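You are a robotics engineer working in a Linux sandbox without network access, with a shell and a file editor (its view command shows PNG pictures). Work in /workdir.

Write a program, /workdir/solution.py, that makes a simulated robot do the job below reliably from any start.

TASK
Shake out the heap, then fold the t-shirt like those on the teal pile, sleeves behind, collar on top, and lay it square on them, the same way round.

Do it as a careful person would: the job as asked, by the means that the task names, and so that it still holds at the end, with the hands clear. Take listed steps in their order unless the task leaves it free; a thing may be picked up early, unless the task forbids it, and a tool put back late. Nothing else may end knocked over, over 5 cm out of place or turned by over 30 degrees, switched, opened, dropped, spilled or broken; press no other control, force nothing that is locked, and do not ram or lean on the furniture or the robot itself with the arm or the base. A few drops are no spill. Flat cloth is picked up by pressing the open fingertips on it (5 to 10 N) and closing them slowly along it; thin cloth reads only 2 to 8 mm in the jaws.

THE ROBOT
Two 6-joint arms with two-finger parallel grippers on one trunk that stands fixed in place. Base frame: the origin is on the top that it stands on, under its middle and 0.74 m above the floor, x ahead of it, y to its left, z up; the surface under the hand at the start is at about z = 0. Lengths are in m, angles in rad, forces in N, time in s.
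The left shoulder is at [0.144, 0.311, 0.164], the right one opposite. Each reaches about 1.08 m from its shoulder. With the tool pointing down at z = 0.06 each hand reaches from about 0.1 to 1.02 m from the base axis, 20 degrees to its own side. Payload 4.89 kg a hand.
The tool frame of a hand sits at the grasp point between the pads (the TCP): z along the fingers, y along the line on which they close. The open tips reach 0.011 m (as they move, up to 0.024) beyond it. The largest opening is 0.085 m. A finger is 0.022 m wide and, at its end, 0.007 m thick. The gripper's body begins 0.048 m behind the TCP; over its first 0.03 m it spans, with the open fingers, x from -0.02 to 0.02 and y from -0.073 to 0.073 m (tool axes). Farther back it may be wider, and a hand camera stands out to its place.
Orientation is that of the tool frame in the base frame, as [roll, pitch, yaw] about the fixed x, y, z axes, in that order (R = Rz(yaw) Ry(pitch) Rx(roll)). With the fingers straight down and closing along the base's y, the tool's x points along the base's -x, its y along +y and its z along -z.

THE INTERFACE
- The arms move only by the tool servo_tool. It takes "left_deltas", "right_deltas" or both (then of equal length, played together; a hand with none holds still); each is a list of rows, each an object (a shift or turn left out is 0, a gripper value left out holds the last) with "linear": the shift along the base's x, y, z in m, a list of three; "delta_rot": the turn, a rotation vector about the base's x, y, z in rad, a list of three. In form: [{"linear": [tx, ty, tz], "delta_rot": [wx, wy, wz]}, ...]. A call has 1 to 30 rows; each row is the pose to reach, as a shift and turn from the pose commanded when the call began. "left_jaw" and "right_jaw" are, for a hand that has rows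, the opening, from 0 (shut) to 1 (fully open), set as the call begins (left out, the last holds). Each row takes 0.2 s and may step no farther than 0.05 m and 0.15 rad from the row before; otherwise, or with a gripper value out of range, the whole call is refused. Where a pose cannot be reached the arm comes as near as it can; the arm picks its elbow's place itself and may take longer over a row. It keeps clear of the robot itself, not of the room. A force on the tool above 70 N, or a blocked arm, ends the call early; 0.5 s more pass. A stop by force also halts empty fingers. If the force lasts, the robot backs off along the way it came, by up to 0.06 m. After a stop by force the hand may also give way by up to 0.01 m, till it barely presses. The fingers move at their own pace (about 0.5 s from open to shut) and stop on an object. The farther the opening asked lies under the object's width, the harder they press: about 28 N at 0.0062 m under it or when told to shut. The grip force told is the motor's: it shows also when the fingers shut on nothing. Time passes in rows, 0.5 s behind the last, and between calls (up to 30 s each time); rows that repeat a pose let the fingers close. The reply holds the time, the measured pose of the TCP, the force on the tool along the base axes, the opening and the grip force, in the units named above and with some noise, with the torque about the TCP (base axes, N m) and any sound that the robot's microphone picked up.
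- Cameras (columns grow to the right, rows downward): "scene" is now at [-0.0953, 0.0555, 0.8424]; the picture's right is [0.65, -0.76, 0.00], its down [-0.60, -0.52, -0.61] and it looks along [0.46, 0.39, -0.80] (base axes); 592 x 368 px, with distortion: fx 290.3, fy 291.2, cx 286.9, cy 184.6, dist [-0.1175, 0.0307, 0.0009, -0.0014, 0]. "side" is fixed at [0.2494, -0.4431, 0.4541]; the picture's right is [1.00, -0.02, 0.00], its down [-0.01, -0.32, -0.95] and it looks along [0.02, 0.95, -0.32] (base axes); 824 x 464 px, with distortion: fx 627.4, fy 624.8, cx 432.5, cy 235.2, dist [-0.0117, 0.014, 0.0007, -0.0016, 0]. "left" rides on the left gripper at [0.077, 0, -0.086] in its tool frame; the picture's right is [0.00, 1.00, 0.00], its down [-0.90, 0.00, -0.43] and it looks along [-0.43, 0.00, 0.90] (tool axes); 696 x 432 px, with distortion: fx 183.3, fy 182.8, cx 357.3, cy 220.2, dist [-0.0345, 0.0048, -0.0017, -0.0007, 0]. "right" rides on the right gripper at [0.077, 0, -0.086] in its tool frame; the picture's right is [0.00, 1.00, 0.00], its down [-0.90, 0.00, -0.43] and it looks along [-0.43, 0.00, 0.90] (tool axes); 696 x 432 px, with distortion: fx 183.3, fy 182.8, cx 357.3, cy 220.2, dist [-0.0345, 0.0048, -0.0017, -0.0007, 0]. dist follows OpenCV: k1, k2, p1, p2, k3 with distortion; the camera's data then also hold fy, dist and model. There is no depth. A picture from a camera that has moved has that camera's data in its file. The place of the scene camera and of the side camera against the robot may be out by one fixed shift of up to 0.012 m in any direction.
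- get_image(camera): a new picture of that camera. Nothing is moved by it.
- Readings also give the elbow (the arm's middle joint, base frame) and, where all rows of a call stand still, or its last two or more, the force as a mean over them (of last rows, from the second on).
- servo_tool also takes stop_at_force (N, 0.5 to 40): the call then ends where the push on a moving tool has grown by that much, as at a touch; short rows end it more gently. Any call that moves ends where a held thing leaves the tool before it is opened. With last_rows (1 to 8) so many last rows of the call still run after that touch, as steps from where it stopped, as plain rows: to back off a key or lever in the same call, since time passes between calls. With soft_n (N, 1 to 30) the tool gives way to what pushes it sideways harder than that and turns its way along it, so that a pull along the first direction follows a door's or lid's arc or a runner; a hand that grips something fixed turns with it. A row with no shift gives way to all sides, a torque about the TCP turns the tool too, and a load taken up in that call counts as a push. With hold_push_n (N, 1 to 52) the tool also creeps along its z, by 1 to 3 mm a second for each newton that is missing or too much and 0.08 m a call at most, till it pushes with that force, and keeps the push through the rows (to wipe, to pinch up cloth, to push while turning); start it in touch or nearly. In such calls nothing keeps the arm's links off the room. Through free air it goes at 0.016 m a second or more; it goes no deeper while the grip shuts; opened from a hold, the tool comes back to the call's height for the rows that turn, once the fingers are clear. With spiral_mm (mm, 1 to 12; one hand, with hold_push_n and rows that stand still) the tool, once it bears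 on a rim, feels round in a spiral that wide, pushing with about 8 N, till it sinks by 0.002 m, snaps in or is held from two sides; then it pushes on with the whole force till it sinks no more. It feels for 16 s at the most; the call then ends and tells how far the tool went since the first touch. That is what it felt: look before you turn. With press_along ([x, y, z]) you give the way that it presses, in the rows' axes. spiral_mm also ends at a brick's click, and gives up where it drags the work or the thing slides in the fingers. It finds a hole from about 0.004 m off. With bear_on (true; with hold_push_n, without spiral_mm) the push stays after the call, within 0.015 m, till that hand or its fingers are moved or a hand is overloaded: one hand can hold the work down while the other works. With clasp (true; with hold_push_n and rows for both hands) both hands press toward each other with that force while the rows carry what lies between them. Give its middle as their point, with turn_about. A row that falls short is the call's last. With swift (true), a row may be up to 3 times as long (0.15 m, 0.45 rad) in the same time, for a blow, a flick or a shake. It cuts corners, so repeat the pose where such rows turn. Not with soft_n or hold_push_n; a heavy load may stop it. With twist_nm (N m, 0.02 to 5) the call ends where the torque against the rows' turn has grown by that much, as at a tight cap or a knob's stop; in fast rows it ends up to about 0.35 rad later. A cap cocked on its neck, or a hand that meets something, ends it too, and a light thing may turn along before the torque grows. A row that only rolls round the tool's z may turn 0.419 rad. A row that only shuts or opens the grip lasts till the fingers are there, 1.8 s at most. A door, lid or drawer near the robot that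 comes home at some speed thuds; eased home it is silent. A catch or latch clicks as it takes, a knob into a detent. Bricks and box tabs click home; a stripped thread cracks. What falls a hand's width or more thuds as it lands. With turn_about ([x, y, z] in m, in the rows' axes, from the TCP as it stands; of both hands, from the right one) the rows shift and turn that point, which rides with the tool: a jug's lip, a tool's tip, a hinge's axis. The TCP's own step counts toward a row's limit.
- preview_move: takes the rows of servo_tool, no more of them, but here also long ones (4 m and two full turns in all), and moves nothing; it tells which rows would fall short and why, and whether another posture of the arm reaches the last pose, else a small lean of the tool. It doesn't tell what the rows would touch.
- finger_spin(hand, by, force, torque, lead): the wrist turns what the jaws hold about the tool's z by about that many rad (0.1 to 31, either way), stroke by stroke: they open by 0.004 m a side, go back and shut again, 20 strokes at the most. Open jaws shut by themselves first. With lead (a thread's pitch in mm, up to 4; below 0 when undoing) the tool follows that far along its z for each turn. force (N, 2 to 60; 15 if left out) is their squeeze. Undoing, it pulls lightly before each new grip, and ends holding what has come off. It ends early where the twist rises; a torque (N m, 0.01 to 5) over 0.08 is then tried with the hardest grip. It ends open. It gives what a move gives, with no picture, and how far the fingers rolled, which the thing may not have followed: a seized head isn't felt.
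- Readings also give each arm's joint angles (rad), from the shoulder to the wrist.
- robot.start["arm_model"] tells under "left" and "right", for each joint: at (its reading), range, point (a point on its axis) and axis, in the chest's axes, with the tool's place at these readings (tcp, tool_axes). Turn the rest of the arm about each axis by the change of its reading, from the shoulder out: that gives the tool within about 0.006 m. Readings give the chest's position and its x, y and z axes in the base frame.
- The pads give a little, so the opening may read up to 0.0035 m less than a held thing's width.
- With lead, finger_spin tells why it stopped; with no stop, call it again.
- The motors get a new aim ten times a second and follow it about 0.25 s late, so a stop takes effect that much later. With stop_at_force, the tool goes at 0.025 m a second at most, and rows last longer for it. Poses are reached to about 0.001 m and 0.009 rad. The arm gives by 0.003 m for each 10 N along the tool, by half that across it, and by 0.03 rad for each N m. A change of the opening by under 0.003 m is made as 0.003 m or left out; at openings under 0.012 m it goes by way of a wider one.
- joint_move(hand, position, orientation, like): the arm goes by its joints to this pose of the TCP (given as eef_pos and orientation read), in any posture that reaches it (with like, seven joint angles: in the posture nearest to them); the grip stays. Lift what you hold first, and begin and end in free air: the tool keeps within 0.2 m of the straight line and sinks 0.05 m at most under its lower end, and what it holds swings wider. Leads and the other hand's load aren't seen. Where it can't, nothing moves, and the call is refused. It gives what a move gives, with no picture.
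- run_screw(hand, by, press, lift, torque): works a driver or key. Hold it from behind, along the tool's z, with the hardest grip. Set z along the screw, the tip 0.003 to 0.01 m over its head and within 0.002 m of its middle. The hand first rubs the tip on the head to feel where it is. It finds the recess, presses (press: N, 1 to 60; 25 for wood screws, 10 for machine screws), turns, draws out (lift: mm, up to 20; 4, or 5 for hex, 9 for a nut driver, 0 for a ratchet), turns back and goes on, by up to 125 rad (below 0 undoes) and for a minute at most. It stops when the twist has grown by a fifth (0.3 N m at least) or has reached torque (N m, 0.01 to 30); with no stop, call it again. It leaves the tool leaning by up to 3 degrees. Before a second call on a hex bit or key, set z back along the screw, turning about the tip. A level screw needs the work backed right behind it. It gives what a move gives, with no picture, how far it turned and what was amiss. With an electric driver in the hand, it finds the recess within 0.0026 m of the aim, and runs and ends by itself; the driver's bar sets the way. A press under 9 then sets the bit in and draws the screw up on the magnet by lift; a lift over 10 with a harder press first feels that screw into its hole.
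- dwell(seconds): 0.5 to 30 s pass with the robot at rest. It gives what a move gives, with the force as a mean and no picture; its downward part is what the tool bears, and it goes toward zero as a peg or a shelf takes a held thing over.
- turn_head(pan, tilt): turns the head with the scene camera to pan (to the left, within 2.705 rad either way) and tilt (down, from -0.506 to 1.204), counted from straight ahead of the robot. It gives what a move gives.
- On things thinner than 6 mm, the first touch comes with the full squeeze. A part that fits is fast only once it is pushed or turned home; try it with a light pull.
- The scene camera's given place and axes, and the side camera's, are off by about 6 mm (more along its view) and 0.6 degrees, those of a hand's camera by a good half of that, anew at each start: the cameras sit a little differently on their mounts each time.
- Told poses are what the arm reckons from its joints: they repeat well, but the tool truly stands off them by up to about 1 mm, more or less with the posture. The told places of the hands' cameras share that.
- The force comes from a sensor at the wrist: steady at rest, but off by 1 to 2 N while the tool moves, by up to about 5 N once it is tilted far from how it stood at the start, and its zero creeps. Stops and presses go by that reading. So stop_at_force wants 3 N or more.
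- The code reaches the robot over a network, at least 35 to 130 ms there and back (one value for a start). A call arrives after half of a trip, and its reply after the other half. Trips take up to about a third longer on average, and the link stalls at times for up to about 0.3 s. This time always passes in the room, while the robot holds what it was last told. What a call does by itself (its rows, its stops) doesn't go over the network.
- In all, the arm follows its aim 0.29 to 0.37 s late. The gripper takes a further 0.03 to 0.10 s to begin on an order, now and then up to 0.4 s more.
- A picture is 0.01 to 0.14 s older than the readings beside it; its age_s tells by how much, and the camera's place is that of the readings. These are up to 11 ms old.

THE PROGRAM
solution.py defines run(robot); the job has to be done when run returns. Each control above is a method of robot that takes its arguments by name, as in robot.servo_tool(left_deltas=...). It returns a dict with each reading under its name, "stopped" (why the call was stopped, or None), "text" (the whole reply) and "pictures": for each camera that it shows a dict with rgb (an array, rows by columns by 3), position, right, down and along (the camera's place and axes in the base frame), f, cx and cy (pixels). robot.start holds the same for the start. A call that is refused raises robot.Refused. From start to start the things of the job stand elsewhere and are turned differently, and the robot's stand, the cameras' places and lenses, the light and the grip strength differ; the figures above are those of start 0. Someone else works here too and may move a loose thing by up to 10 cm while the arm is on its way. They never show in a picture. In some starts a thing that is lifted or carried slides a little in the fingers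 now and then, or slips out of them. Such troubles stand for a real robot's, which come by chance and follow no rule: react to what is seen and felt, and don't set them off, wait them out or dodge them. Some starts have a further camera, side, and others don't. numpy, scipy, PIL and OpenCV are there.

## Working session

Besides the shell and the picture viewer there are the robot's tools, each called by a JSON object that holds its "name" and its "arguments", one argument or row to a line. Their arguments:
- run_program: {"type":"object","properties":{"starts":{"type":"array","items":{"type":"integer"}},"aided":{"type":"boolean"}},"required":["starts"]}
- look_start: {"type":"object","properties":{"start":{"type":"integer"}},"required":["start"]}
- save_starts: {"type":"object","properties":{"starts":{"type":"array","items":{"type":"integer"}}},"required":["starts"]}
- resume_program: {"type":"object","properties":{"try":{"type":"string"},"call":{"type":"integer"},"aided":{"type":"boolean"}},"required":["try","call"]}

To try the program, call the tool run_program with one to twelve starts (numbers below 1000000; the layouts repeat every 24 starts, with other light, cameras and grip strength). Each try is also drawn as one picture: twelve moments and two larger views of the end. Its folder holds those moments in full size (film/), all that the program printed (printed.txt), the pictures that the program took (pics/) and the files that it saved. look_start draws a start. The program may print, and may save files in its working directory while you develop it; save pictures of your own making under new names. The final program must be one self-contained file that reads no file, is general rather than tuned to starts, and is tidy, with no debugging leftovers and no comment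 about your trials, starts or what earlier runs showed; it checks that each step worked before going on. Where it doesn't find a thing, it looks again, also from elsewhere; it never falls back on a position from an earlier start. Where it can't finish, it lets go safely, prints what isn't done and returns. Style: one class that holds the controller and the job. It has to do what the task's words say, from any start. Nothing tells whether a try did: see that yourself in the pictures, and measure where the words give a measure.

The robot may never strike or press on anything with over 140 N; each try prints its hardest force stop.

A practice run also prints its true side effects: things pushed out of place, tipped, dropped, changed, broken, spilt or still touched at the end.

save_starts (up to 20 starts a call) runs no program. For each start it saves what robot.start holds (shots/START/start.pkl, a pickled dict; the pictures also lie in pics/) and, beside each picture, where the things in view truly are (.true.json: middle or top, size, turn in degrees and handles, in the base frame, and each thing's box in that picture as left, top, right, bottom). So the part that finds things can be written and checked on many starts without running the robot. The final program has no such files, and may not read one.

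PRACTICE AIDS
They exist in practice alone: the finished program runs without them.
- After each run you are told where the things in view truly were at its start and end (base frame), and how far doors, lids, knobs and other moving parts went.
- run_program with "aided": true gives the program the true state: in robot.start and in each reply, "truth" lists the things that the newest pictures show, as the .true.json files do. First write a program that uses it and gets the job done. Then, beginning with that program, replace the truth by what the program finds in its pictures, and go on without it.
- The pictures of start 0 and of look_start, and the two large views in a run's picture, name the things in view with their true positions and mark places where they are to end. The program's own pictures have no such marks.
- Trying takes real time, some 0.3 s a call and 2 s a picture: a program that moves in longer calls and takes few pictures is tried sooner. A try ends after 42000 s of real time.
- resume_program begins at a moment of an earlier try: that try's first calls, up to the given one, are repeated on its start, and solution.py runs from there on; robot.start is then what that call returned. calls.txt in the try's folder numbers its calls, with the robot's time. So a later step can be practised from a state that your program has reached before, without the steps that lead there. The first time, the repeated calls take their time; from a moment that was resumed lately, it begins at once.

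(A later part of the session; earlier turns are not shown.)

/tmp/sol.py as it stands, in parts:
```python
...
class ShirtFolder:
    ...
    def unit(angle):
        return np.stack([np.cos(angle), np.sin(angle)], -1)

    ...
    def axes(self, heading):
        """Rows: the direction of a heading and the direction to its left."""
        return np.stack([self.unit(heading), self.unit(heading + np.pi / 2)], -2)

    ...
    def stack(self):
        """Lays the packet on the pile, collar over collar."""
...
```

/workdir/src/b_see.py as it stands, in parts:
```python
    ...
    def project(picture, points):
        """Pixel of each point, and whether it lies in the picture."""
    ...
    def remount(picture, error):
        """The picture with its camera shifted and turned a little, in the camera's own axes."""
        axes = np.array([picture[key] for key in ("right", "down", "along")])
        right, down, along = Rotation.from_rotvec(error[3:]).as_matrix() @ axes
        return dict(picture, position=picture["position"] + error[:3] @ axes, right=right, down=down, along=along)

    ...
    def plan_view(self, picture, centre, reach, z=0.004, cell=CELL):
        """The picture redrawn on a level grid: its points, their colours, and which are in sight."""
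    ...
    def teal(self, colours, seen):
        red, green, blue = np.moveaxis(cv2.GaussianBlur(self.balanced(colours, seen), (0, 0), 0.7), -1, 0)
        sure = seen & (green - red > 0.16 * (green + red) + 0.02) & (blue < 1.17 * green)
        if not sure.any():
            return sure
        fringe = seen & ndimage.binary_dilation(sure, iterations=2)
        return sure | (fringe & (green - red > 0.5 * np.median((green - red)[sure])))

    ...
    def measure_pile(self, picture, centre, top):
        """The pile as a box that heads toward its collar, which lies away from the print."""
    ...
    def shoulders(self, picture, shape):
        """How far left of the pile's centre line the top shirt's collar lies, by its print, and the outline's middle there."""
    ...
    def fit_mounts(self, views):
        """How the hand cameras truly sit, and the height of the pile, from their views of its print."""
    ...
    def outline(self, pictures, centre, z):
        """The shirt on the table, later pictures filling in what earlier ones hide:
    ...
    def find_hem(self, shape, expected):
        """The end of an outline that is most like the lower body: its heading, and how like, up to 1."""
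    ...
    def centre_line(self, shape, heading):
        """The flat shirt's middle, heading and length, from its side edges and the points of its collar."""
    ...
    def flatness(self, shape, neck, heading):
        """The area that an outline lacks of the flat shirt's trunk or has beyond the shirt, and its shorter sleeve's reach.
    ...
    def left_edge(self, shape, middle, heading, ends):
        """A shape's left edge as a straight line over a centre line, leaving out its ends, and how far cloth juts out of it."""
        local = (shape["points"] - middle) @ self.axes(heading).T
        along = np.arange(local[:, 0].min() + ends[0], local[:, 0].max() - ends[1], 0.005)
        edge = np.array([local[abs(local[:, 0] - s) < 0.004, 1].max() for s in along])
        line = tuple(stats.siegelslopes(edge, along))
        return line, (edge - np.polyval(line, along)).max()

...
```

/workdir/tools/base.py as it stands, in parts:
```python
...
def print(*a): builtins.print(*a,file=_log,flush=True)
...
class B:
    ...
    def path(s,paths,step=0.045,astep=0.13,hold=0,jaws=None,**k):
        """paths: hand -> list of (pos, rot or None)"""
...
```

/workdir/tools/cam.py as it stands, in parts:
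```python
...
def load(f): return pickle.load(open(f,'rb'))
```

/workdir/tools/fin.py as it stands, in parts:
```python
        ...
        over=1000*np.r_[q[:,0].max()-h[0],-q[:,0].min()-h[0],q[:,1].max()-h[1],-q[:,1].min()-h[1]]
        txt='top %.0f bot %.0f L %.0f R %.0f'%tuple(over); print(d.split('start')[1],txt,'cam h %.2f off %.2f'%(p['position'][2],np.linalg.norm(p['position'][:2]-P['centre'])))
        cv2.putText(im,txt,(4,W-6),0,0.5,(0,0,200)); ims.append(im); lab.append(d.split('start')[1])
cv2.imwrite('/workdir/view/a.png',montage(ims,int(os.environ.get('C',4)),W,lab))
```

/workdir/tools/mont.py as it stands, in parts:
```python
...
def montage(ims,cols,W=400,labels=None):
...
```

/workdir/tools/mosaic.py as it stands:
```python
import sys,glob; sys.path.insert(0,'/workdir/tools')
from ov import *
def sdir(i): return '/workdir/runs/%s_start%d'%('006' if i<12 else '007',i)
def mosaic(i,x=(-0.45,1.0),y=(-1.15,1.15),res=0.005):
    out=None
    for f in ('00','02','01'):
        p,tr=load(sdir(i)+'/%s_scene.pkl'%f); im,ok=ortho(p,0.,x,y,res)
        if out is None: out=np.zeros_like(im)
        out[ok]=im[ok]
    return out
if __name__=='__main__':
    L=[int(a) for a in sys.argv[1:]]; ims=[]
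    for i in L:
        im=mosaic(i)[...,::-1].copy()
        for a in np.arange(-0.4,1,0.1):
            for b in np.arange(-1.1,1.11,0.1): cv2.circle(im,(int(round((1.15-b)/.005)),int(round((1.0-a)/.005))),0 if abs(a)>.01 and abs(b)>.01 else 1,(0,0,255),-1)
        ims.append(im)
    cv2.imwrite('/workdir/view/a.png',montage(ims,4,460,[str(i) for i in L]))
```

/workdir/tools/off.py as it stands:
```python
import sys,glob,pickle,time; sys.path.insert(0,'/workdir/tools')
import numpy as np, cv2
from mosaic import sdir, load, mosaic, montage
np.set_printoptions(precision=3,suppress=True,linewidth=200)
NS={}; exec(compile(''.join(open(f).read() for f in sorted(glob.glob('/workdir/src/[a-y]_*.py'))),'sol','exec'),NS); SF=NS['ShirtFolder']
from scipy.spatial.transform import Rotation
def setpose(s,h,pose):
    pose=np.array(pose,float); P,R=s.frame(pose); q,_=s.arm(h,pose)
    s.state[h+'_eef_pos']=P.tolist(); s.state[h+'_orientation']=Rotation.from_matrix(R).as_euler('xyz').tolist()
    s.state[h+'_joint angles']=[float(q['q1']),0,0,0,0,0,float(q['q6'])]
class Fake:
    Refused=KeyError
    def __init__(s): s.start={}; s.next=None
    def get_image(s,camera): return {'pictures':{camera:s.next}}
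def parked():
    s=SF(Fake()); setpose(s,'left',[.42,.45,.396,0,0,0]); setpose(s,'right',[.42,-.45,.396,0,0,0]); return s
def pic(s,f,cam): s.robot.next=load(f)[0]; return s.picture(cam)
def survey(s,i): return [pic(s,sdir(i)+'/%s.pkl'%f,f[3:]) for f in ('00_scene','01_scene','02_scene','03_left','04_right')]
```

{"name": "run_program", "arguments": {
  "starts": [1296,1297,1298,1299,1300,1301,1302,1303,1304,1305,1317,1319]
}}

```text
start 1296: the program ran to its end; ended at 255 s after 121 calls; force stops 0; side effects: none; picture: runs/050_start1296/film.png
truly, at the start (base frame, m): snowflake t-shirt middle [0.263, 0.258, 0.032], its own corners (two of the hem, then the upper outer ends) [[0.184, 0.251, 0.001], [0.256, 0.262, 0.001], [0.316, 0.162, 0.001], [0.205, 0.333, 0.001]], the middle of its top edge [0.347, 0.239, 0.005], 21% lying open; mailer leaflet middle [0.569, 0.83, 0.113], turned -90.0 degrees
truly, at the end (base frame, m): snowflake t-shirt middle [0.019, -0.21, 0.056], its own corners (two of the hem, then the upper outer ends) [[0.111, -0.193, 0.049], [0.102, -0.265, 0.046], [0.048, -0.19, 0.062], [0.053, -0.243, 0.06]], the middle of its top edge [0.133, -0.211, 0.043], 28% lying open; folded teal t-shirt middle [0.036, -0.206, 0.031], turned -94.0 degrees; folded teal t-shirt middle [0.043, -0.209, 0.01], turned -95.0 degrees

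start 1297: the program ran to its end; ended at 255 s after 118 calls; force stops 0; side effects: none; picture: runs/050_start1297/film.png
truly, at the start (base frame, m): snowflake t-shirt middle [0.269, 0.269, 0.032], its own corners (two of the hem, then the upper outer ends) [[0.191, 0.254, 0.001], [0.262, 0.271, 0.001], [0.33, 0.177, 0.001], [0.205, 0.338, 0.001]], the middle of its top edge [0.355, 0.256, 0.005], 21% lying open; mailer leaflet middle [0.569, 0.83, 0.113], turned -90.0 degrees
truly, at the end (base frame, m): snowflake t-shirt middle [0.066, -0.188, 0.056], its own corners (two of the hem, then the upper outer ends) [[0.157, -0.14, 0.052], [0.153, -0.218, 0.046], [0.099, -0.197, 0.049], [0.097, -0.225, 0.061]], the middle of its top edge [0.186, -0.167, 0.043], 27% lying open; folded teal t-shirt middle [0.083, -0.181, 0.031], turned -83.0 degrees; folded teal t-shirt middle [0.092, -0.175, 0.01], turned -84.0 degrees

start 1298: the program ran to its end; ended at 252 s after 119 calls; force stops 0; side effects: none; picture: runs/050_start1298/film.png
truly, at the start (base frame, m): snowflake t-shirt middle [0.294, 0.233, 0.032], its own corners (two of the hem, then the upper outer ends) [[0.22, 0.261, 0.001], [0.29, 0.239, 0.001], [0.3, 0.123, 0.001], [0.275, 0.326, 0.001]], the middle of its top edge [0.362, 0.179, 0.005], 21% lying open
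truly, at the end (base frame, m): snowflake t-shirt middle [0.098, -0.213, 0.057], its own corners (two of the hem, then the upper outer ends) [[0.185, -0.197, 0.052], [0.179, -0.272, 0.052], [0.14, -0.206, 0.057], [0.113, -0.249, 0.069]], the middle of its top edge [0.214, -0.211, 0.043], 28% lying open; folded teal t-shirt middle [0.113, -0.21, 0.031], turned -97.0 degrees; folded teal t-shirt middle [0.12, -0.216, 0.01], turned -98.0 degrees

start 1299: the program ran to its end; ended at 902 s after 374 calls; force stops 0; side effects: none; picture: runs/050_start1299/film.png
truly, at the start (base frame, m): snowflake t-shirt middle [0.278, -0.302, 0.032], its own corners (two of the hem, then the upper outer ends) [[0.353, -0.33, 0.001], [0.283, -0.308, 0.001], [0.273, -0.192, 0.001], [0.297, -0.395, 0.001]], the middle of its top edge [0.211, -0.247, 0.005], 20% lying open; folded teal t-shirt middle [0.386, 0.198, 0.031], turned 81.0 degrees; folded teal t-shirt middle [0.379, 0.205, 0.01], turned 80.0 degrees
truly, at the end (base frame, m): snowflake t-shirt middle [0.398, 0.197, 0.057], its own corners (two of the hem, then the upper outer ends) [[0.348, 0.118, 0.051], [0.327, 0.244, 0.044], [0.353, 0.176, 0.056], [0.365, 0.234, 0.061]], the middle of its top edge [0.268, 0.215, 0.042], 28% lying open; folded teal t-shirt middle [0.385, 0.198, 0.031], turned 82.0 degrees; folded teal t-shirt middle [0.379, 0.205, 0.01], turned 80.0 degrees

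start 1300: the program ran to its end; ended at 289 s after 139 calls; force stops 0; side effects: none; picture: runs/050_start1300/film.png
truly, at the start (base frame, m): snowflake t-shirt middle [0.305, 0.615, 0.032], its own corners (two of the hem, then the upper outer ends) [[0.234, 0.579, 0.001], [0.297, 0.615, 0.001], [0.39, 0.544, 0.001], [0.224, 0.663, 0.001]], the middle of its top edge [0.391, 0.628, 0.005], 21% lying open
truly, at the end (base frame, m): snowflake t-shirt middle [0.061, 0.21, 0.054], its own corners (two of the hem, then the upper outer ends) [[0.147, 0.259, 0.047], [0.136, 0.17, 0.047], [0.085, 0.256, 0.055], [0.114, 0.186, 0.059]], the middle of its top edge [0.185, 0.185, 0.043], 29% lying open; folded teal t-shirt middle [0.077, 0.202, 0.031], turned -96.0 degrees; folded teal t-shirt middle [0.084, 0.198, 0.01], turned -98.0 degrees

start 1301: the program ran to its end; ended at 263 s after 126 calls; force stops 0; side effects: none; picture: runs/050_start1301/film.png
truly, at the start (base frame, m): snowflake t-shirt middle [0.477, -0.385, 0.032], its own corners (two of the hem, then the upper outer ends) [[0.529, -0.324, 0.002], [0.484, -0.382, 0.001], [0.372, -0.351, 0.001], [0.571, -0.399, 0.001]], the middle of its top edge [0.402, -0.429, 0.005], 21% lying open; folded teal t-shirt middle [0.327, 0.027, 0.031], turned 124.0 degrees; folded teal t-shirt middle [0.319, 0.026, 0.01], turned 123.0 degrees
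truly, at the end (base frame, m): snowflake t-shirt middle [0.342, 0.035, 0.056], its own corners (two of the hem, then the upper outer ends) [[0.287, -0.02, 0.045], [0.255, 0.024, 0.043], [0.347, 0.004, 0.053], [0.292, 0.012, 0.061]], the middle of its top edge [0.231, -0.023, 0.043], 28% lying open; folded teal t-shirt middle [0.328, 0.027, 0.031], turned 124.0 degrees; folded teal t-shirt middle [0.319, 0.026, 0.01], turned 123.0 degrees

start 1302: the program ran to its end; ended at 247 s after 123 calls; force stops 0; side effects: none; picture: runs/050_start1302/film.png
truly, at the start (base frame, m): snowflake t-shirt middle [0.256, 0.256, 0.032], its own corners (two of the hem, then the upper outer ends) [[0.184, 0.222, 0.001], [0.249, 0.256, 0.001], [0.339, 0.182, 0.001], [0.177, 0.307, 0.001]], the middle of its top edge [0.343, 0.266, 0.005], 20% lying open; mailer leaflet middle [0.569, 0.83, 0.113], turned -90.0 degrees
truly, at the end (base frame, m): snowflake t-shirt middle [0.049, -0.209, 0.057], its own corners (two of the hem, then the upper outer ends) [[0.138, -0.159, 0.046], [0.139, -0.24, 0.047], [0.116, -0.21, 0.064], [0.087, -0.226, 0.065]], the middle of its top edge [0.164, -0.197, 0.043], 27% lying open; folded teal t-shirt middle [0.064, -0.206, 0.031], turned -90.0 degrees; folded teal t-shirt middle [0.071, -0.206, 0.01], turned -92.0 degrees

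start 1303: the program ran to its end; ended at 271 s after 125 calls; force stops 0; side effects: none; picture: runs/050_start1303/film.png
truly, at the start (base frame, m): snowflake t-shirt middle [0.233, 0.229, 0.032], its own corners (two of the hem, then the upper outer ends) [[0.155, 0.245, 0.001], [0.228, 0.234, 0.001], [0.256, 0.121, 0.001], [0.199, 0.318, 0.001]], the middle of its top edge [0.309, 0.186, 0.005], 21% lying open; mailer leaflet middle [0.519, 0.88, 0.113], turned -90.0 degrees
truly, at the end (base frame, m): snowflake t-shirt middle [-0.018, -0.201, 0.056], its own corners (two of the hem, then the upper outer ends) [[0.037, -0.155, 0.043], [0.079, -0.213, 0.043], [0.004, -0.158, 0.066], [0.019, -0.239, 0.073]], the middle of its top edge [0.1, -0.178, 0.043], 27% lying open; folded teal t-shirt middle [-0.006, -0.198, 0.031], turned -77.0 degrees; folded teal t-shirt middle [0.002, -0.189, 0.01], turned -78.0 degrees

start 1304: the program ran to its end; ended at 260 s after 126 calls; force stops 0; side effects: none; picture: runs/050_start1304/film.png
truly, at the start (base frame, m): snowflake t-shirt middle [0.211, 0.247, 0.032], its own corners (two of the hem, then the upper outer ends) [[0.139, 0.214, 0.001], [0.204, 0.248, 0.001], [0.293, 0.173, 0.001], [0.132, 0.298, 0.001]], the middle of its top edge [0.298, 0.256, 0.005], 21% lying open
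truly, at the end (base frame, m): snowflake t-shirt middle [0.059, -0.198, 0.057], its own corners (two of the hem, then the upper outer ends) [[0.118, -0.174, 0.047], [0.127, -0.25, 0.045], [0.076, -0.204, 0.056], [0.099, -0.216, 0.071]], the middle of its top edge [0.183, -0.209, 0.043], 27% lying open; folded teal t-shirt middle [0.077, -0.198, 0.031], turned -94.0 degrees; folded teal t-shirt middle [0.084, -0.2, 0.01], turned -95.0 degrees

start 1305: the program ran to its end; ended at 339 s after 148 calls; force stops 0; side effects: none; picture: runs/050_start1305/film.png
truly, at the start (base frame, m): snowflake t-shirt middle [0.183, -0.235, 0.031], its own corners (two of the hem, then the upper outer ends) [[0.261, -0.229, 0.001], [0.189, -0.238, 0.001], [0.132, -0.136, 0.001], [0.238, -0.311, 0.001]], the middle of its top edge [0.098, -0.212, 0.005], 20% lying open; folded teal t-shirt middle [0.38, 0.118, 0.031], turned 91.0 degrees; folded teal t-shirt middle [0.372, 0.116, 0.01], turned 90.0 degrees
truly, at the end (base frame, m): snowflake t-shirt middle [0.395, 0.12, 0.054], its own corners (two of the hem, then the upper outer ends) [[0.287, 0.062, 0.046], [0.314, 0.18, 0.046], [0.367, 0.103, 0.056], [0.351, 0.151, 0.059]], the middle of its top edge [0.281, 0.103, 0.043], 29% lying open; folded teal t-shirt middle [0.38, 0.118, 0.031], turned 91.0 degrees; folded teal t-shirt middle [0.372, 0.116, 0.01], turned 90.0 degrees

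start 1317: the program ran to its end; ended at 250 s after 131 calls; force stops 0; side effects: none; picture: runs/050_start1317/film.png
truly, at the start (base frame, m): snowflake t-shirt middle [0.163, -0.175, 0.032], its own corners (two of the hem, then the upper outer ends) [[0.239, -0.198, 0.001], [0.168, -0.18, 0.001], [0.152, -0.065, 0.001], [0.187, -0.266, 0.001]], the middle of its top edge [0.092, -0.124, 0.005], 21% lying open; folded teal t-shirt middle [0.353, 0.182, 0.031], turned 84.0 degrees; folded teal t-shirt middle [0.346, 0.186, 0.01], turned 83.0 degrees
truly, at the end (base frame, m): snowflake t-shirt middle [0.374, 0.18, 0.056], its own corners (two of the hem, then the upper outer ends) [[0.297, 0.166, 0.045], [0.28, 0.213, 0.043], [0.353, 0.148, 0.062], [0.363, 0.218, 0.066]], the middle of its top edge [0.255, 0.187, 0.043], 27% lying open; folded teal t-shirt middle [0.353, 0.182, 0.031], turned 84.0 degrees; folded teal t-shirt middle [0.346, 0.186, 0.01], turned 83.0 degrees

start 1319: the program ran to its end; ended at 257 s after 118 calls; force stops 0; side effects: none; picture: runs/050_start1319/film.png
truly, at the start (base frame, m): snowflake t-shirt middle [0.26, -0.327, 0.032], its own corners (two of the hem, then the upper outer ends) [[0.337, -0.347, 0.001], [0.266, -0.332, 0.001], [0.243, -0.218, 0.001], [0.29, -0.417, 0.001]], the middle of its top edge [0.187, -0.28, 0.005], 21% lying open; folded teal t-shirt middle [0.354, 0.112, 0.031], turned 102.0 degrees; folded teal t-shirt middle [0.346, 0.103, 0.01], turned 101.0 degrees
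truly, at the end (base frame, m): snowflake t-shirt middle [0.37, 0.117, 0.055], its own corners (two of the hem, then the upper outer ends) [[0.274, 0.064, 0.046], [0.281, 0.181, 0.046], [0.349, 0.091, 0.053], [0.334, 0.128, 0.061]], the middle of its top edge [0.258, 0.078, 0.043], 28% lying open; folded teal t-shirt middle [0.354, 0.112, 0.031], turned 102.0 degrees; folded teal t-shirt middle [0.346, 0.103, 0.01], turned 101.0 degrees
```

```bash
cd /workdir; cat runs/050_*/printed.txt; ls runs/050_start1296/pics | grep png | tr '\n' ' '; cat runs/050_start1296/pics/$(ls runs/050_start1296/pics | grep json | tail -1); echo; cat tools/cam.py | head -20; grep -n "def load" -A8 tools/mosaic.py tools/ov.py | head -30; cmp <(cat src/[a-y]_*.py) solution.py && echo same
```

```text
000_left.png 000_right.png 000_scene.png 000_side.png 003_scene.png 005_scene.png 007_scene.png 009_left.png 010_right.png 013_right.png 015_right.png 018_right.png 020_left.png 023_left.png 025_left.png 028_left.png 031_scene.png 057_right.png 059_right.png 062_scene.png 074_left.png 076_left.png 079_scene.png 086_scene.png 090_right.png 093_right.png 095_scene.png 102_scene.png 106_left.png 109_scene.png 119_right.png 121_left.png 124_scene.png 142_right.png 144_right.png {"position": [0.0336, -0.2056, 0.3799], "right": [-0.9973, 0.0728, -0.0019], "down": [0.065, 0.9011, 0.4287], "along": [0.0329, 0.4275, -0.9035], "f": 183.3, "cx": 357.3, "cy": 220.2, "fy": 182.8, "dist": [-0.0345, 0.0048, -0.0017, -0.0007, 0], "model": "radial", "age_s": 0.096}
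import numpy as np, cv2, pickle
def project(p,P):
    d=np.asarray(P,float)-p['position']
    z=d@p['along']; zz=np.maximum(z,1e-3)
    x=d@p['right']/zz; y=d@p['down']/zz
    k1,k2,p1,p2,k3=p['dist']; r2=x*x+y*y
    g=1+k1*r2+k2*r2*r2
    u=p['f']*(x*g+2*p1*x*y+p2*(r2+2*x*x))+p['cx']; v=p['fy']*(y*g+p1*(r2+2*y*y)+2*p2*x*y)+p['cy']
    bad=(z<1e-2)|(r2>6)
    return np.where(bad,-1e4,u),np.where(bad,-1e4,v)
def ortho(p,z=0.,x=(-0.4,1.0),y=(-1.1,1.1),res=0.005):
    X,Y=np.meshgrid(np.arange(x[1],x[0],-res),np.arange(y[1],y[0],-res),indexing='ij')
    u,v=project(p,np.stack([X,Y,X*0+z],-1))
    im=cv2.remap(p['rgb'],u.astype('f4'),v.astype('f4'),cv2.INTER_CUBIC)
    h,w=p['rgb'].shape[:2]
    return im,(u>=0)&(u<w-1)&(v>=0)&(v<h-1)
def load(f): return pickle.load(open(f,'rb'))
same
```

```bash
cd /workdir && cat > tools/cl.py <<'EOF'
"""helpers for clean-build runs (pics/ only)"""
from off import *
import os,json
from scipy import ndimage
def lp(f,s=None):
    p={k:(np.array(v,float) if isinstance(v,list) else v) for k,v in json.load(open(f[:-4]+'.json')).items()}; p['rgb']=cv2.imread(f)[...,::-1].copy(); p['camera']=f.split('_')[-1][:-4]
    p['screens']=(np.array([[0,0,9.]]),np.array([0.01])); p['file']=os.path.basename(f)[:-4]
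    return s.remount(p,s.mounts.get(p['camera'],np.zeros(6))) if s else p
def files(d,cams=('left','right')): return [f for f in sorted(glob.glob(d+'/pics/*.png'),key=lambda f:int(os.path.basename(f).split('_')[0])) if f.split('_')[-1][:-4] in cams]
def setup(d):
    s=parked(); c='/tmp/%s.cal'%os.path.basename(d)
    if os.path.exists(c): s.pile,s.mounts=load(c); return s
    fs=files(d)[4:]
    for k in range(3):
        p=lp(fs[k]); s.pile=s.measure_pile(p,p['position'][:2],0.04)
        if s.pile: break
    s.mounts,top=s.fit_mounts([lp(f) for f in fs[k:k+6]]); s.pile=s.measure_pile(lp(fs[k],s),s.pile['centre'],top); pickle.dump((s.pile,s.mounts),open(c,'wb')); return s
def dirs():
    ds=sorted(glob.glob('/workdir/runs/'+sys.argv[1]+'*'),key=lambda d:int(d.split('start')[1]))
    return [d for d in ds if len(sys.argv)<3 or d.split('start')[1] in sys.argv[2].split(',')]
EOF
cat > tools/fin2.py <<'EOF'
"""fin2.py run [starts]: like fin.py, for clean builds"""
from cl import *
ims=[];lab=[]; W=int(os.environ.get('W',440)); R=0.17
for d in dirs():
    s=setup(d); P=s.pile; ax=s.axes(P['heading']); t=np.linspace(R,-R,W); fs=files(d)
    for f in ([f for f in fs if os.path.basename(f).split('_')[0] in os.environ['N'].split(',')] if os.environ.get('N') else fs[-1:]):
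        p=lp(f,s); loc=np.stack(np.meshgrid(t,t,indexing='ij'),-1); pts=np.concatenate([P['centre']+loc@ax,np.full((W,W,1),P["top"]+0.018)],-1)
        u,v,ins=s.project(p,pts); col=cv2.remap(p['rgb'].astype('f4'),u.astype('f4'),v.astype('f4'),cv2.INTER_CUBIC)
        m=s.teal(col,ins); lb,n=ndimage.label(m); m=ndimage.binary_fill_holes(lb==np.bincount(lb[lb>0]).argmax()); q=loc[m]
        im=np.ascontiguousarray(np.clip(col*110/np.median(col[m][:,1]),0,255).astype('u1')[...,::-1]); px=lambda a,b:(int((R-b)*W/2/R),int((R-a)*W/2/R)); h=np.array([0.226,0.184])/2
        for e,c in ((0,(0,255,255)),(0.015,(0,0,255))): cv2.rectangle(im,px(*(h+e)),px(*-(h+e)),c,1)
        cv2.line(im,px(R,0),px(R-0.04,0),(0,0,255)); over=1000*np.r_[q[:,0].max()-h[0],-q[:,0].min()-h[0],q[:,1].max()-h[1],-q[:,1].min()-h[1]]
        shape={'points':P['centre']+q@ax}; rag=[1000*s.left_edge(shape,P['centre'],P['heading']+k,(0.02,0.02))[1] for k in (0,np.pi)]
        txt='top %.0f bot %.0f L %.0f R %.0f'%tuple(over); print(d.split('start')[1],p['file'],txt,'| size',np.ptp(q,axis=0),'collar/middle',1000*np.array(s.shoulders(p,shape)).round(3),'ragged',np.round(rag),'pile',P['centre'],P['size'],'%.3f'%P['top'])
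        cv2.putText(im,txt,(4,W-6),0,0.5,(0,0,200)); ims.append(im); lab.append(d.split('start')[1]+' '+p['file'])
cv2.imwrite('/workdir/view/a.png',montage(ims,int(os.environ.get('C',4)),W,lab))
EOF
timeout 550 tools/py tools/fin2.py 050
```

```text
1296 144_right top -2 bot 5 L -1 R 14 | size [0.229 0.197] collar/middle [ 5. -7.] ragged [2. 3.] pile [ 0.034 -0.206] [0.221 0.179] 0.036
1297 139_right top -1 bot 5 L -3 R 9 | size [0.23 0.19] collar/middle [ 4. -6.] ragged [1. 1.] pile [ 0.081 -0.181] [0.22  0.179] 0.036
1298 143_right top 2 bot 2 L 2 R 8 | size [0.23  0.194] collar/middle [13. -3.] ragged [2. 1.] pile [ 0.111 -0.21 ] [0.219 0.178] 0.037
1299 412_right top 9 bot 7 L -3 R 1 | size [0.242 0.182] collar/middle [ 1. -2.] ragged [3. 2.] pile [0.387 0.197] [0.218 0.178] 0.036
1300 161_left top 8 bot 2 L 14 R -3 | size [0.236 0.196] collar/middle [-7.  9.] ragged [5. 3.] pile [0.075 0.202] [0.22  0.178] 0.038
1301 151_right top 8 bot 7 L 1 R -1 | size [0.241 0.184] collar/middle [-6.  0.] ragged [2. 6.] pile [0.33  0.028] [0.219 0.178] 0.037
1302 146_right top 1 bot 2 L -0 R 8 | size [0.229 0.191] collar/middle [ 9. -4.] ragged [1. 2.] pile [ 0.061 -0.206] [0.216 0.178] 0.036
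1303 148_right top 7 bot 1 L -3 R 2 | size [0.235 0.184] collar/middle [-7. -2.] ragged [3. 2.] pile [-0.008 -0.198] [0.22  0.179] 0.036
1304 148_right top 8 bot 11 L -1 R 4 | size [0.246 0.187] collar/middle [ 1. -3.] ragged [3. 1.] pile [ 0.074 -0.197] [0.221 0.179] 0.037
1305 171_left top 0 bot 5 L 9 R 14 | size [0.232 0.208] collar/middle [ 8. -3.] ragged [4. 6.] pile [0.381 0.117] [0.219 0.178] 0.036
1317 155_right top -3 bot 5 L -3 R 1 | size [0.228 0.182] collar/middle [ 3. -2.] ragged [2. 2.] pile [0.354 0.181] [0.22  0.178] 0.037
1319 142_left top -0 bot 1 L 3 R 14 | size [0.227 0.201] collar/middle [12. -5.] ragged [3. 7.] pile [0.355 0.112] [0.219 0.178] 0.035
```

View /workdir/view/a.png

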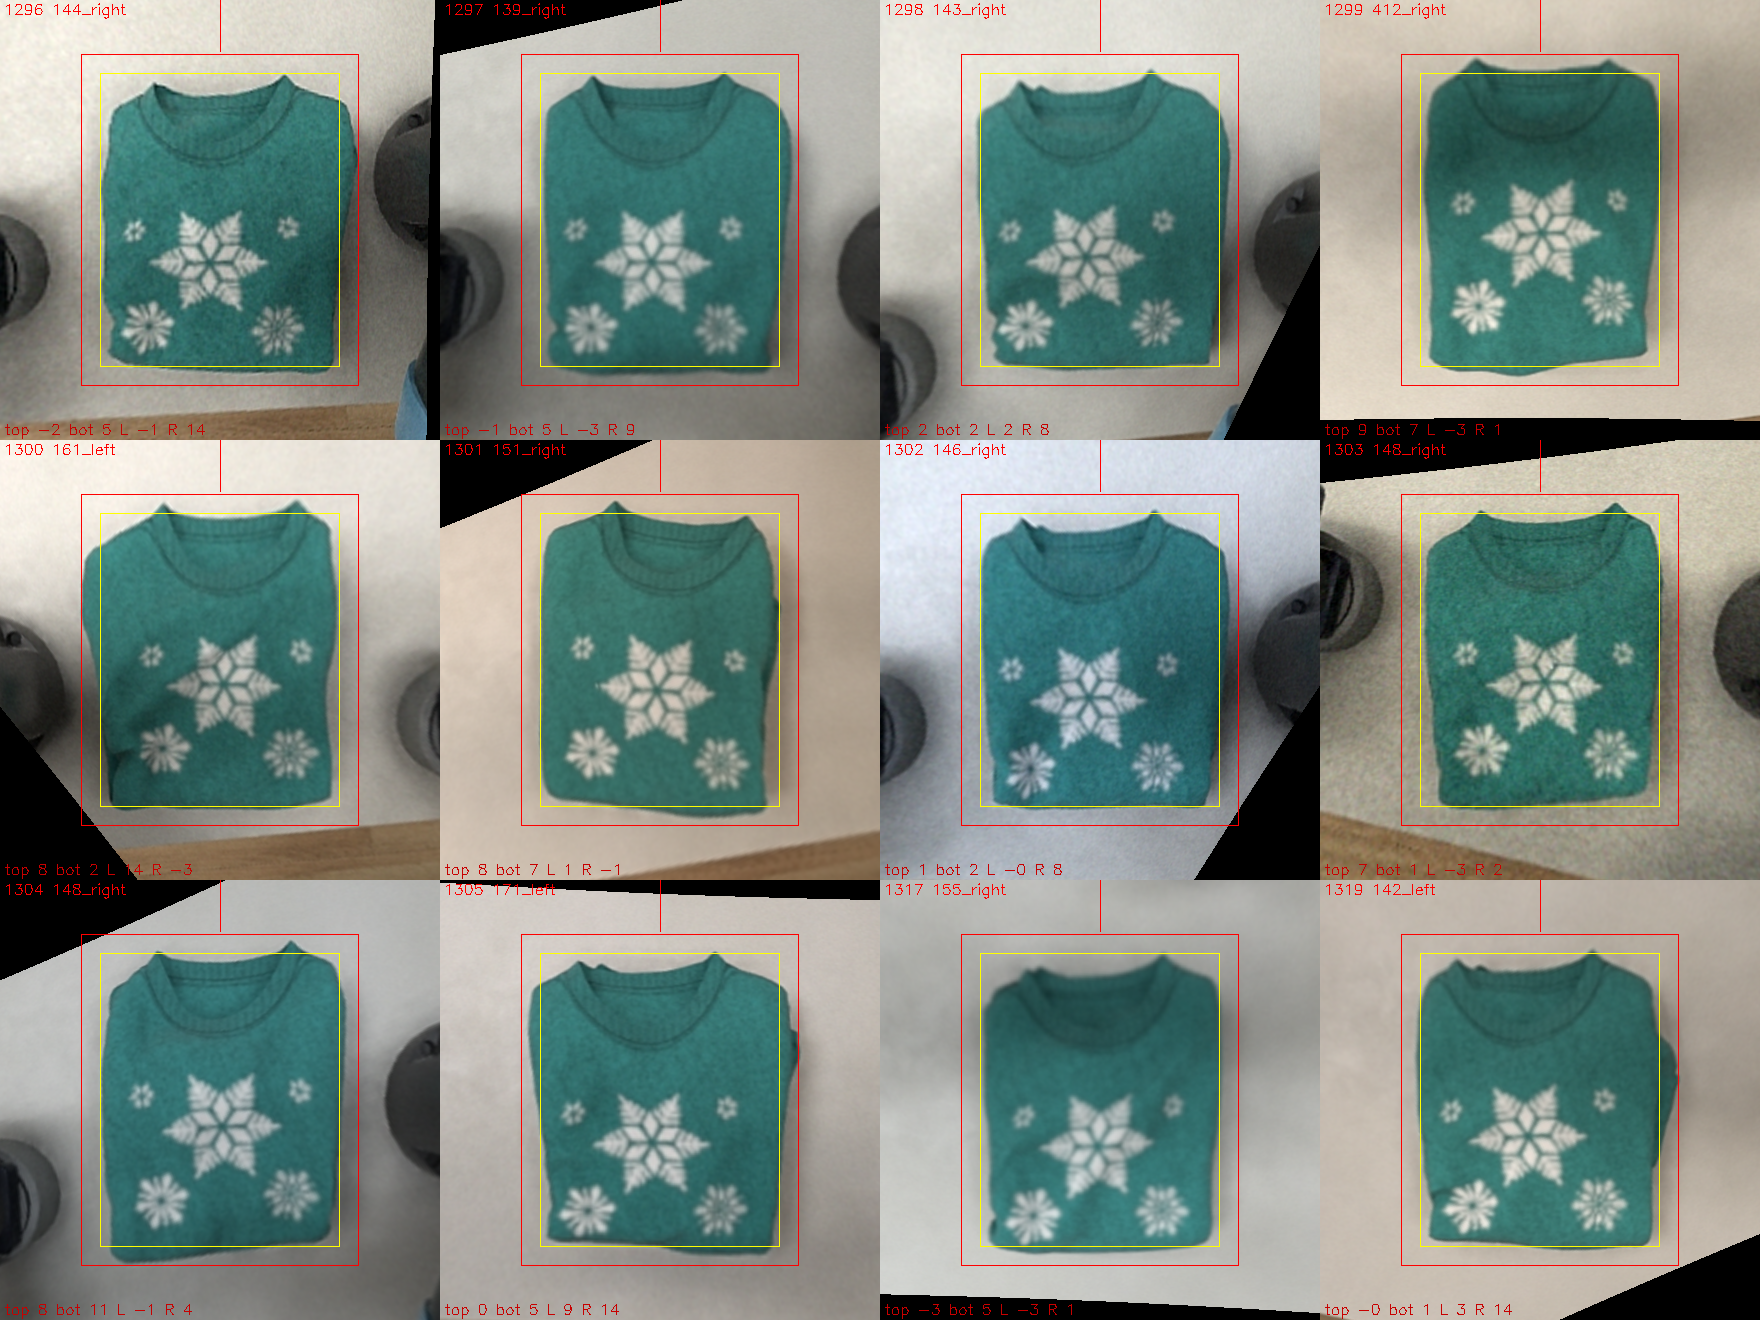

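```bash
cd /workdir && cat > tools/seq2.py <<'EOF'
from cl import *
ims=[];lab=[]
for d in dirs():
    s=setup(d); s.table=[(np.array([1.,0]),9,False)]
    for f in files(d)[10:]:
        p=lp(f,s); c=p['position'][:2]; sh=s.outline([p],c,0.004)
        if sh: c=sh['points'].mean(0); h,l=s.find_hem(sh,0); txt='%s a%.3f l%.2f'%(p['file'][:3],sh['area'],l)
        else: txt=p['file']
        if sh and l>0.9 and sh['area']>0.1:
            try: m,hh,L=s.centre_line(sh,h); print(p['file'],'area %.3f like %.3f print %.4f len %.3f'%(sh['area'],l,sh['print'],L),np.array(s.flatness(sh,m-L/2*s.unit(hh),hh))*1000,m,'%.2f'%hh)
            except Exception as e: print(e)
        g,col,seen=s.plan_view(p,c,0.36); ims.append(np.clip(col[::-1,::-1,::-1]*1.4,0,255).astype('u1')); lab.append(txt)
cv2.imwrite('/workdir/view/a.png',montage(ims,int(os.environ.get('C',8)),int(os.environ.get('W',240)),lab))
EOF
timeout 550 tools/py tools/seq2.py 050 1299
```

```text
072_right area 0.139 like 0.996 print 0.0001 len 0.433 [  0.172 226.481] [ 0.347 -0.163] 2.62
346_right area 0.142 like 1.001 print 0.0001 len 0.428 [  0.    249.924] [ 0.341 -0.147] 2.68
358_right area 0.109 like 0.912 print 0.0001 len 0.404 [ 17.128 161.313] [ 0.346 -0.153] 0.01
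```

View /workdir/view/a.png

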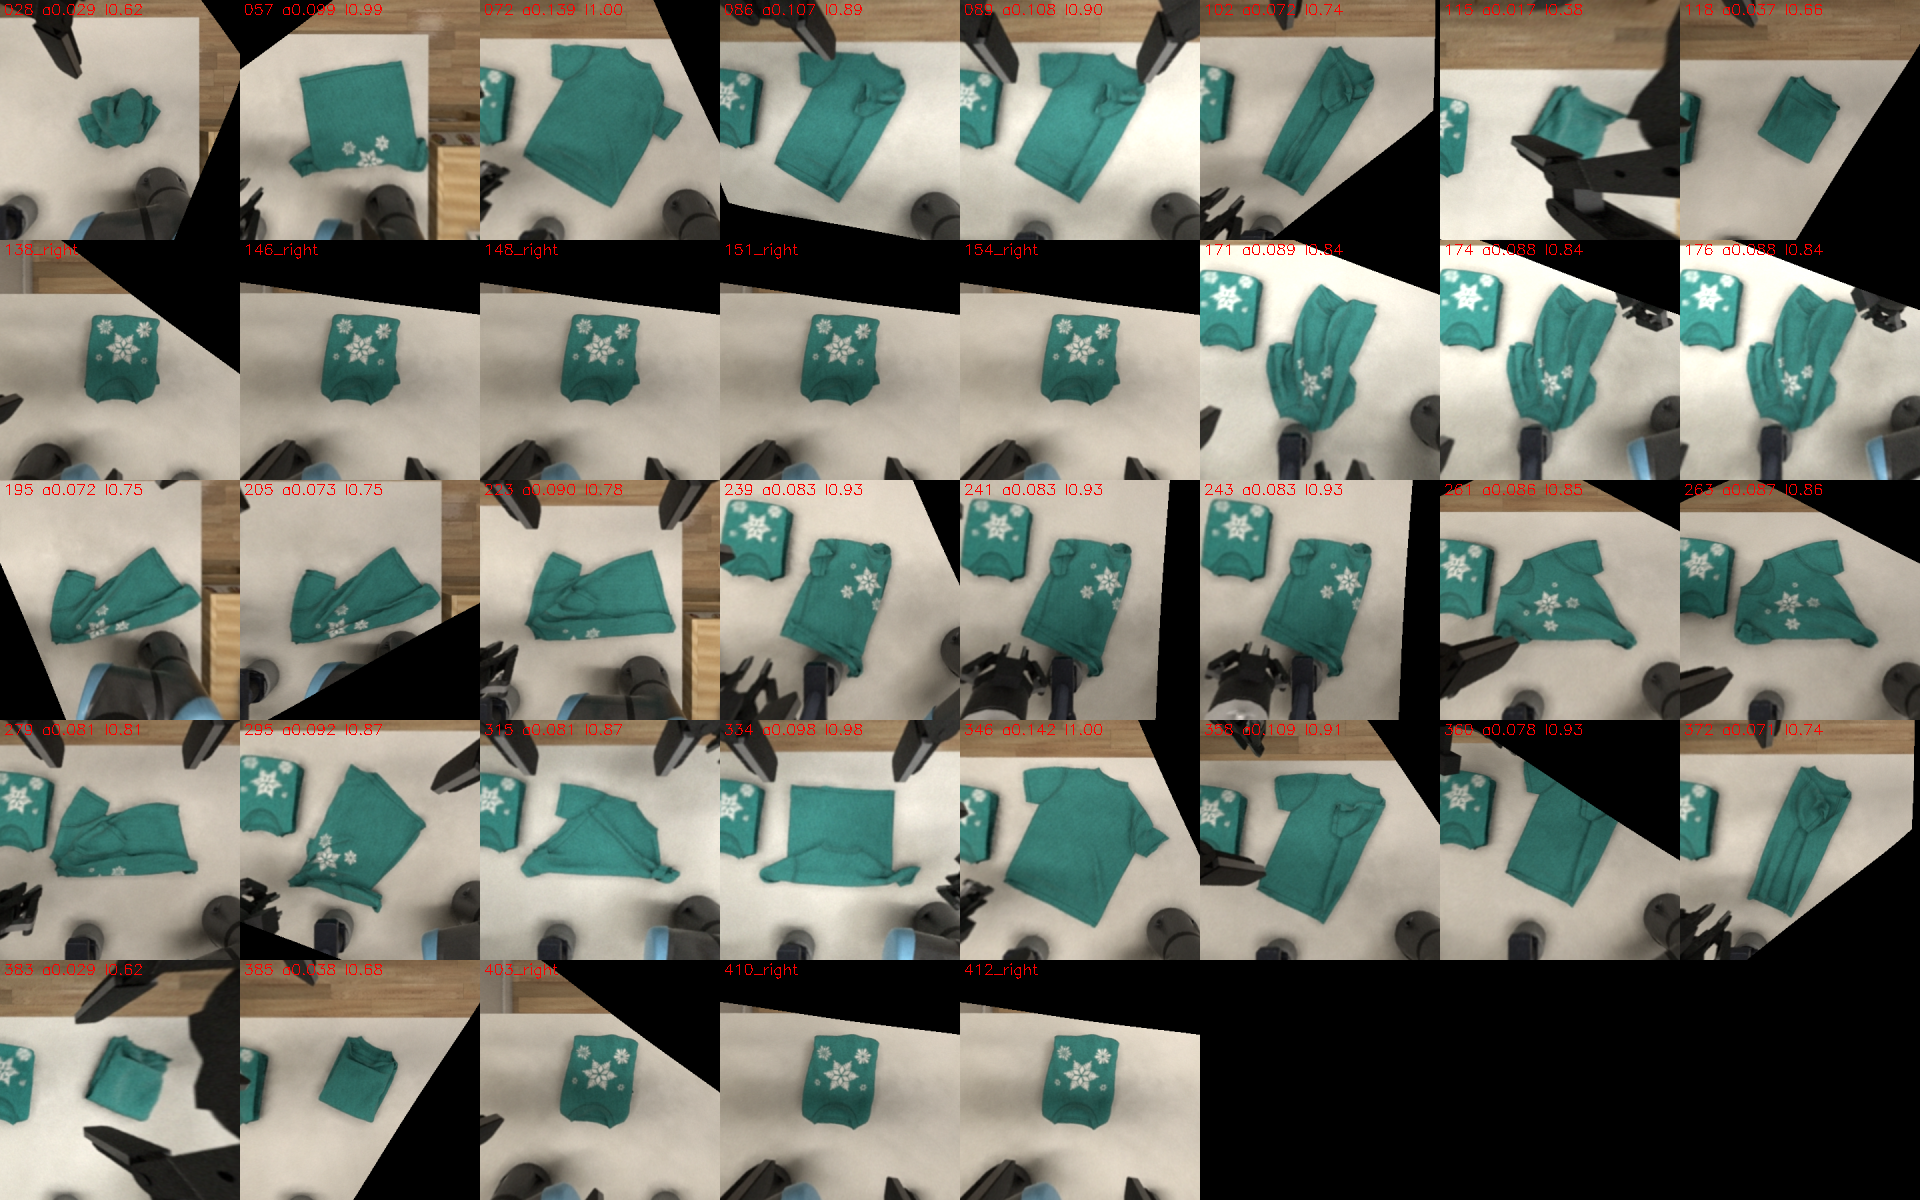

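```bash
cd /workdir; N=138,146,148 tools/py tools/fin2.py 050 1299; cmp <(cat src/[a-y]_*.py) solution.py && echo same
```

```text
1299 138_right top 2 bot 7 L 14 R -4 | size [0.235 0.194] collar/middle [ 6. 10.] ragged [11.  1.] pile [0.387 0.197] [0.218 0.178] 0.036
1299 146_right top 4 bot 5 L 14 R 2 | size [0.235 0.201] collar/middle [-8.  6.] ragged [14.  1.] pile [0.387 0.197] [0.218 0.178] 0.036
1299 148_right top 4 bot 5 L 14 R 2 | size [0.235 0.2  ] collar/middle [-8.  6.] ragged [13.  1.] pile [0.387 0.197] [0.218 0.178] 0.036
same
```

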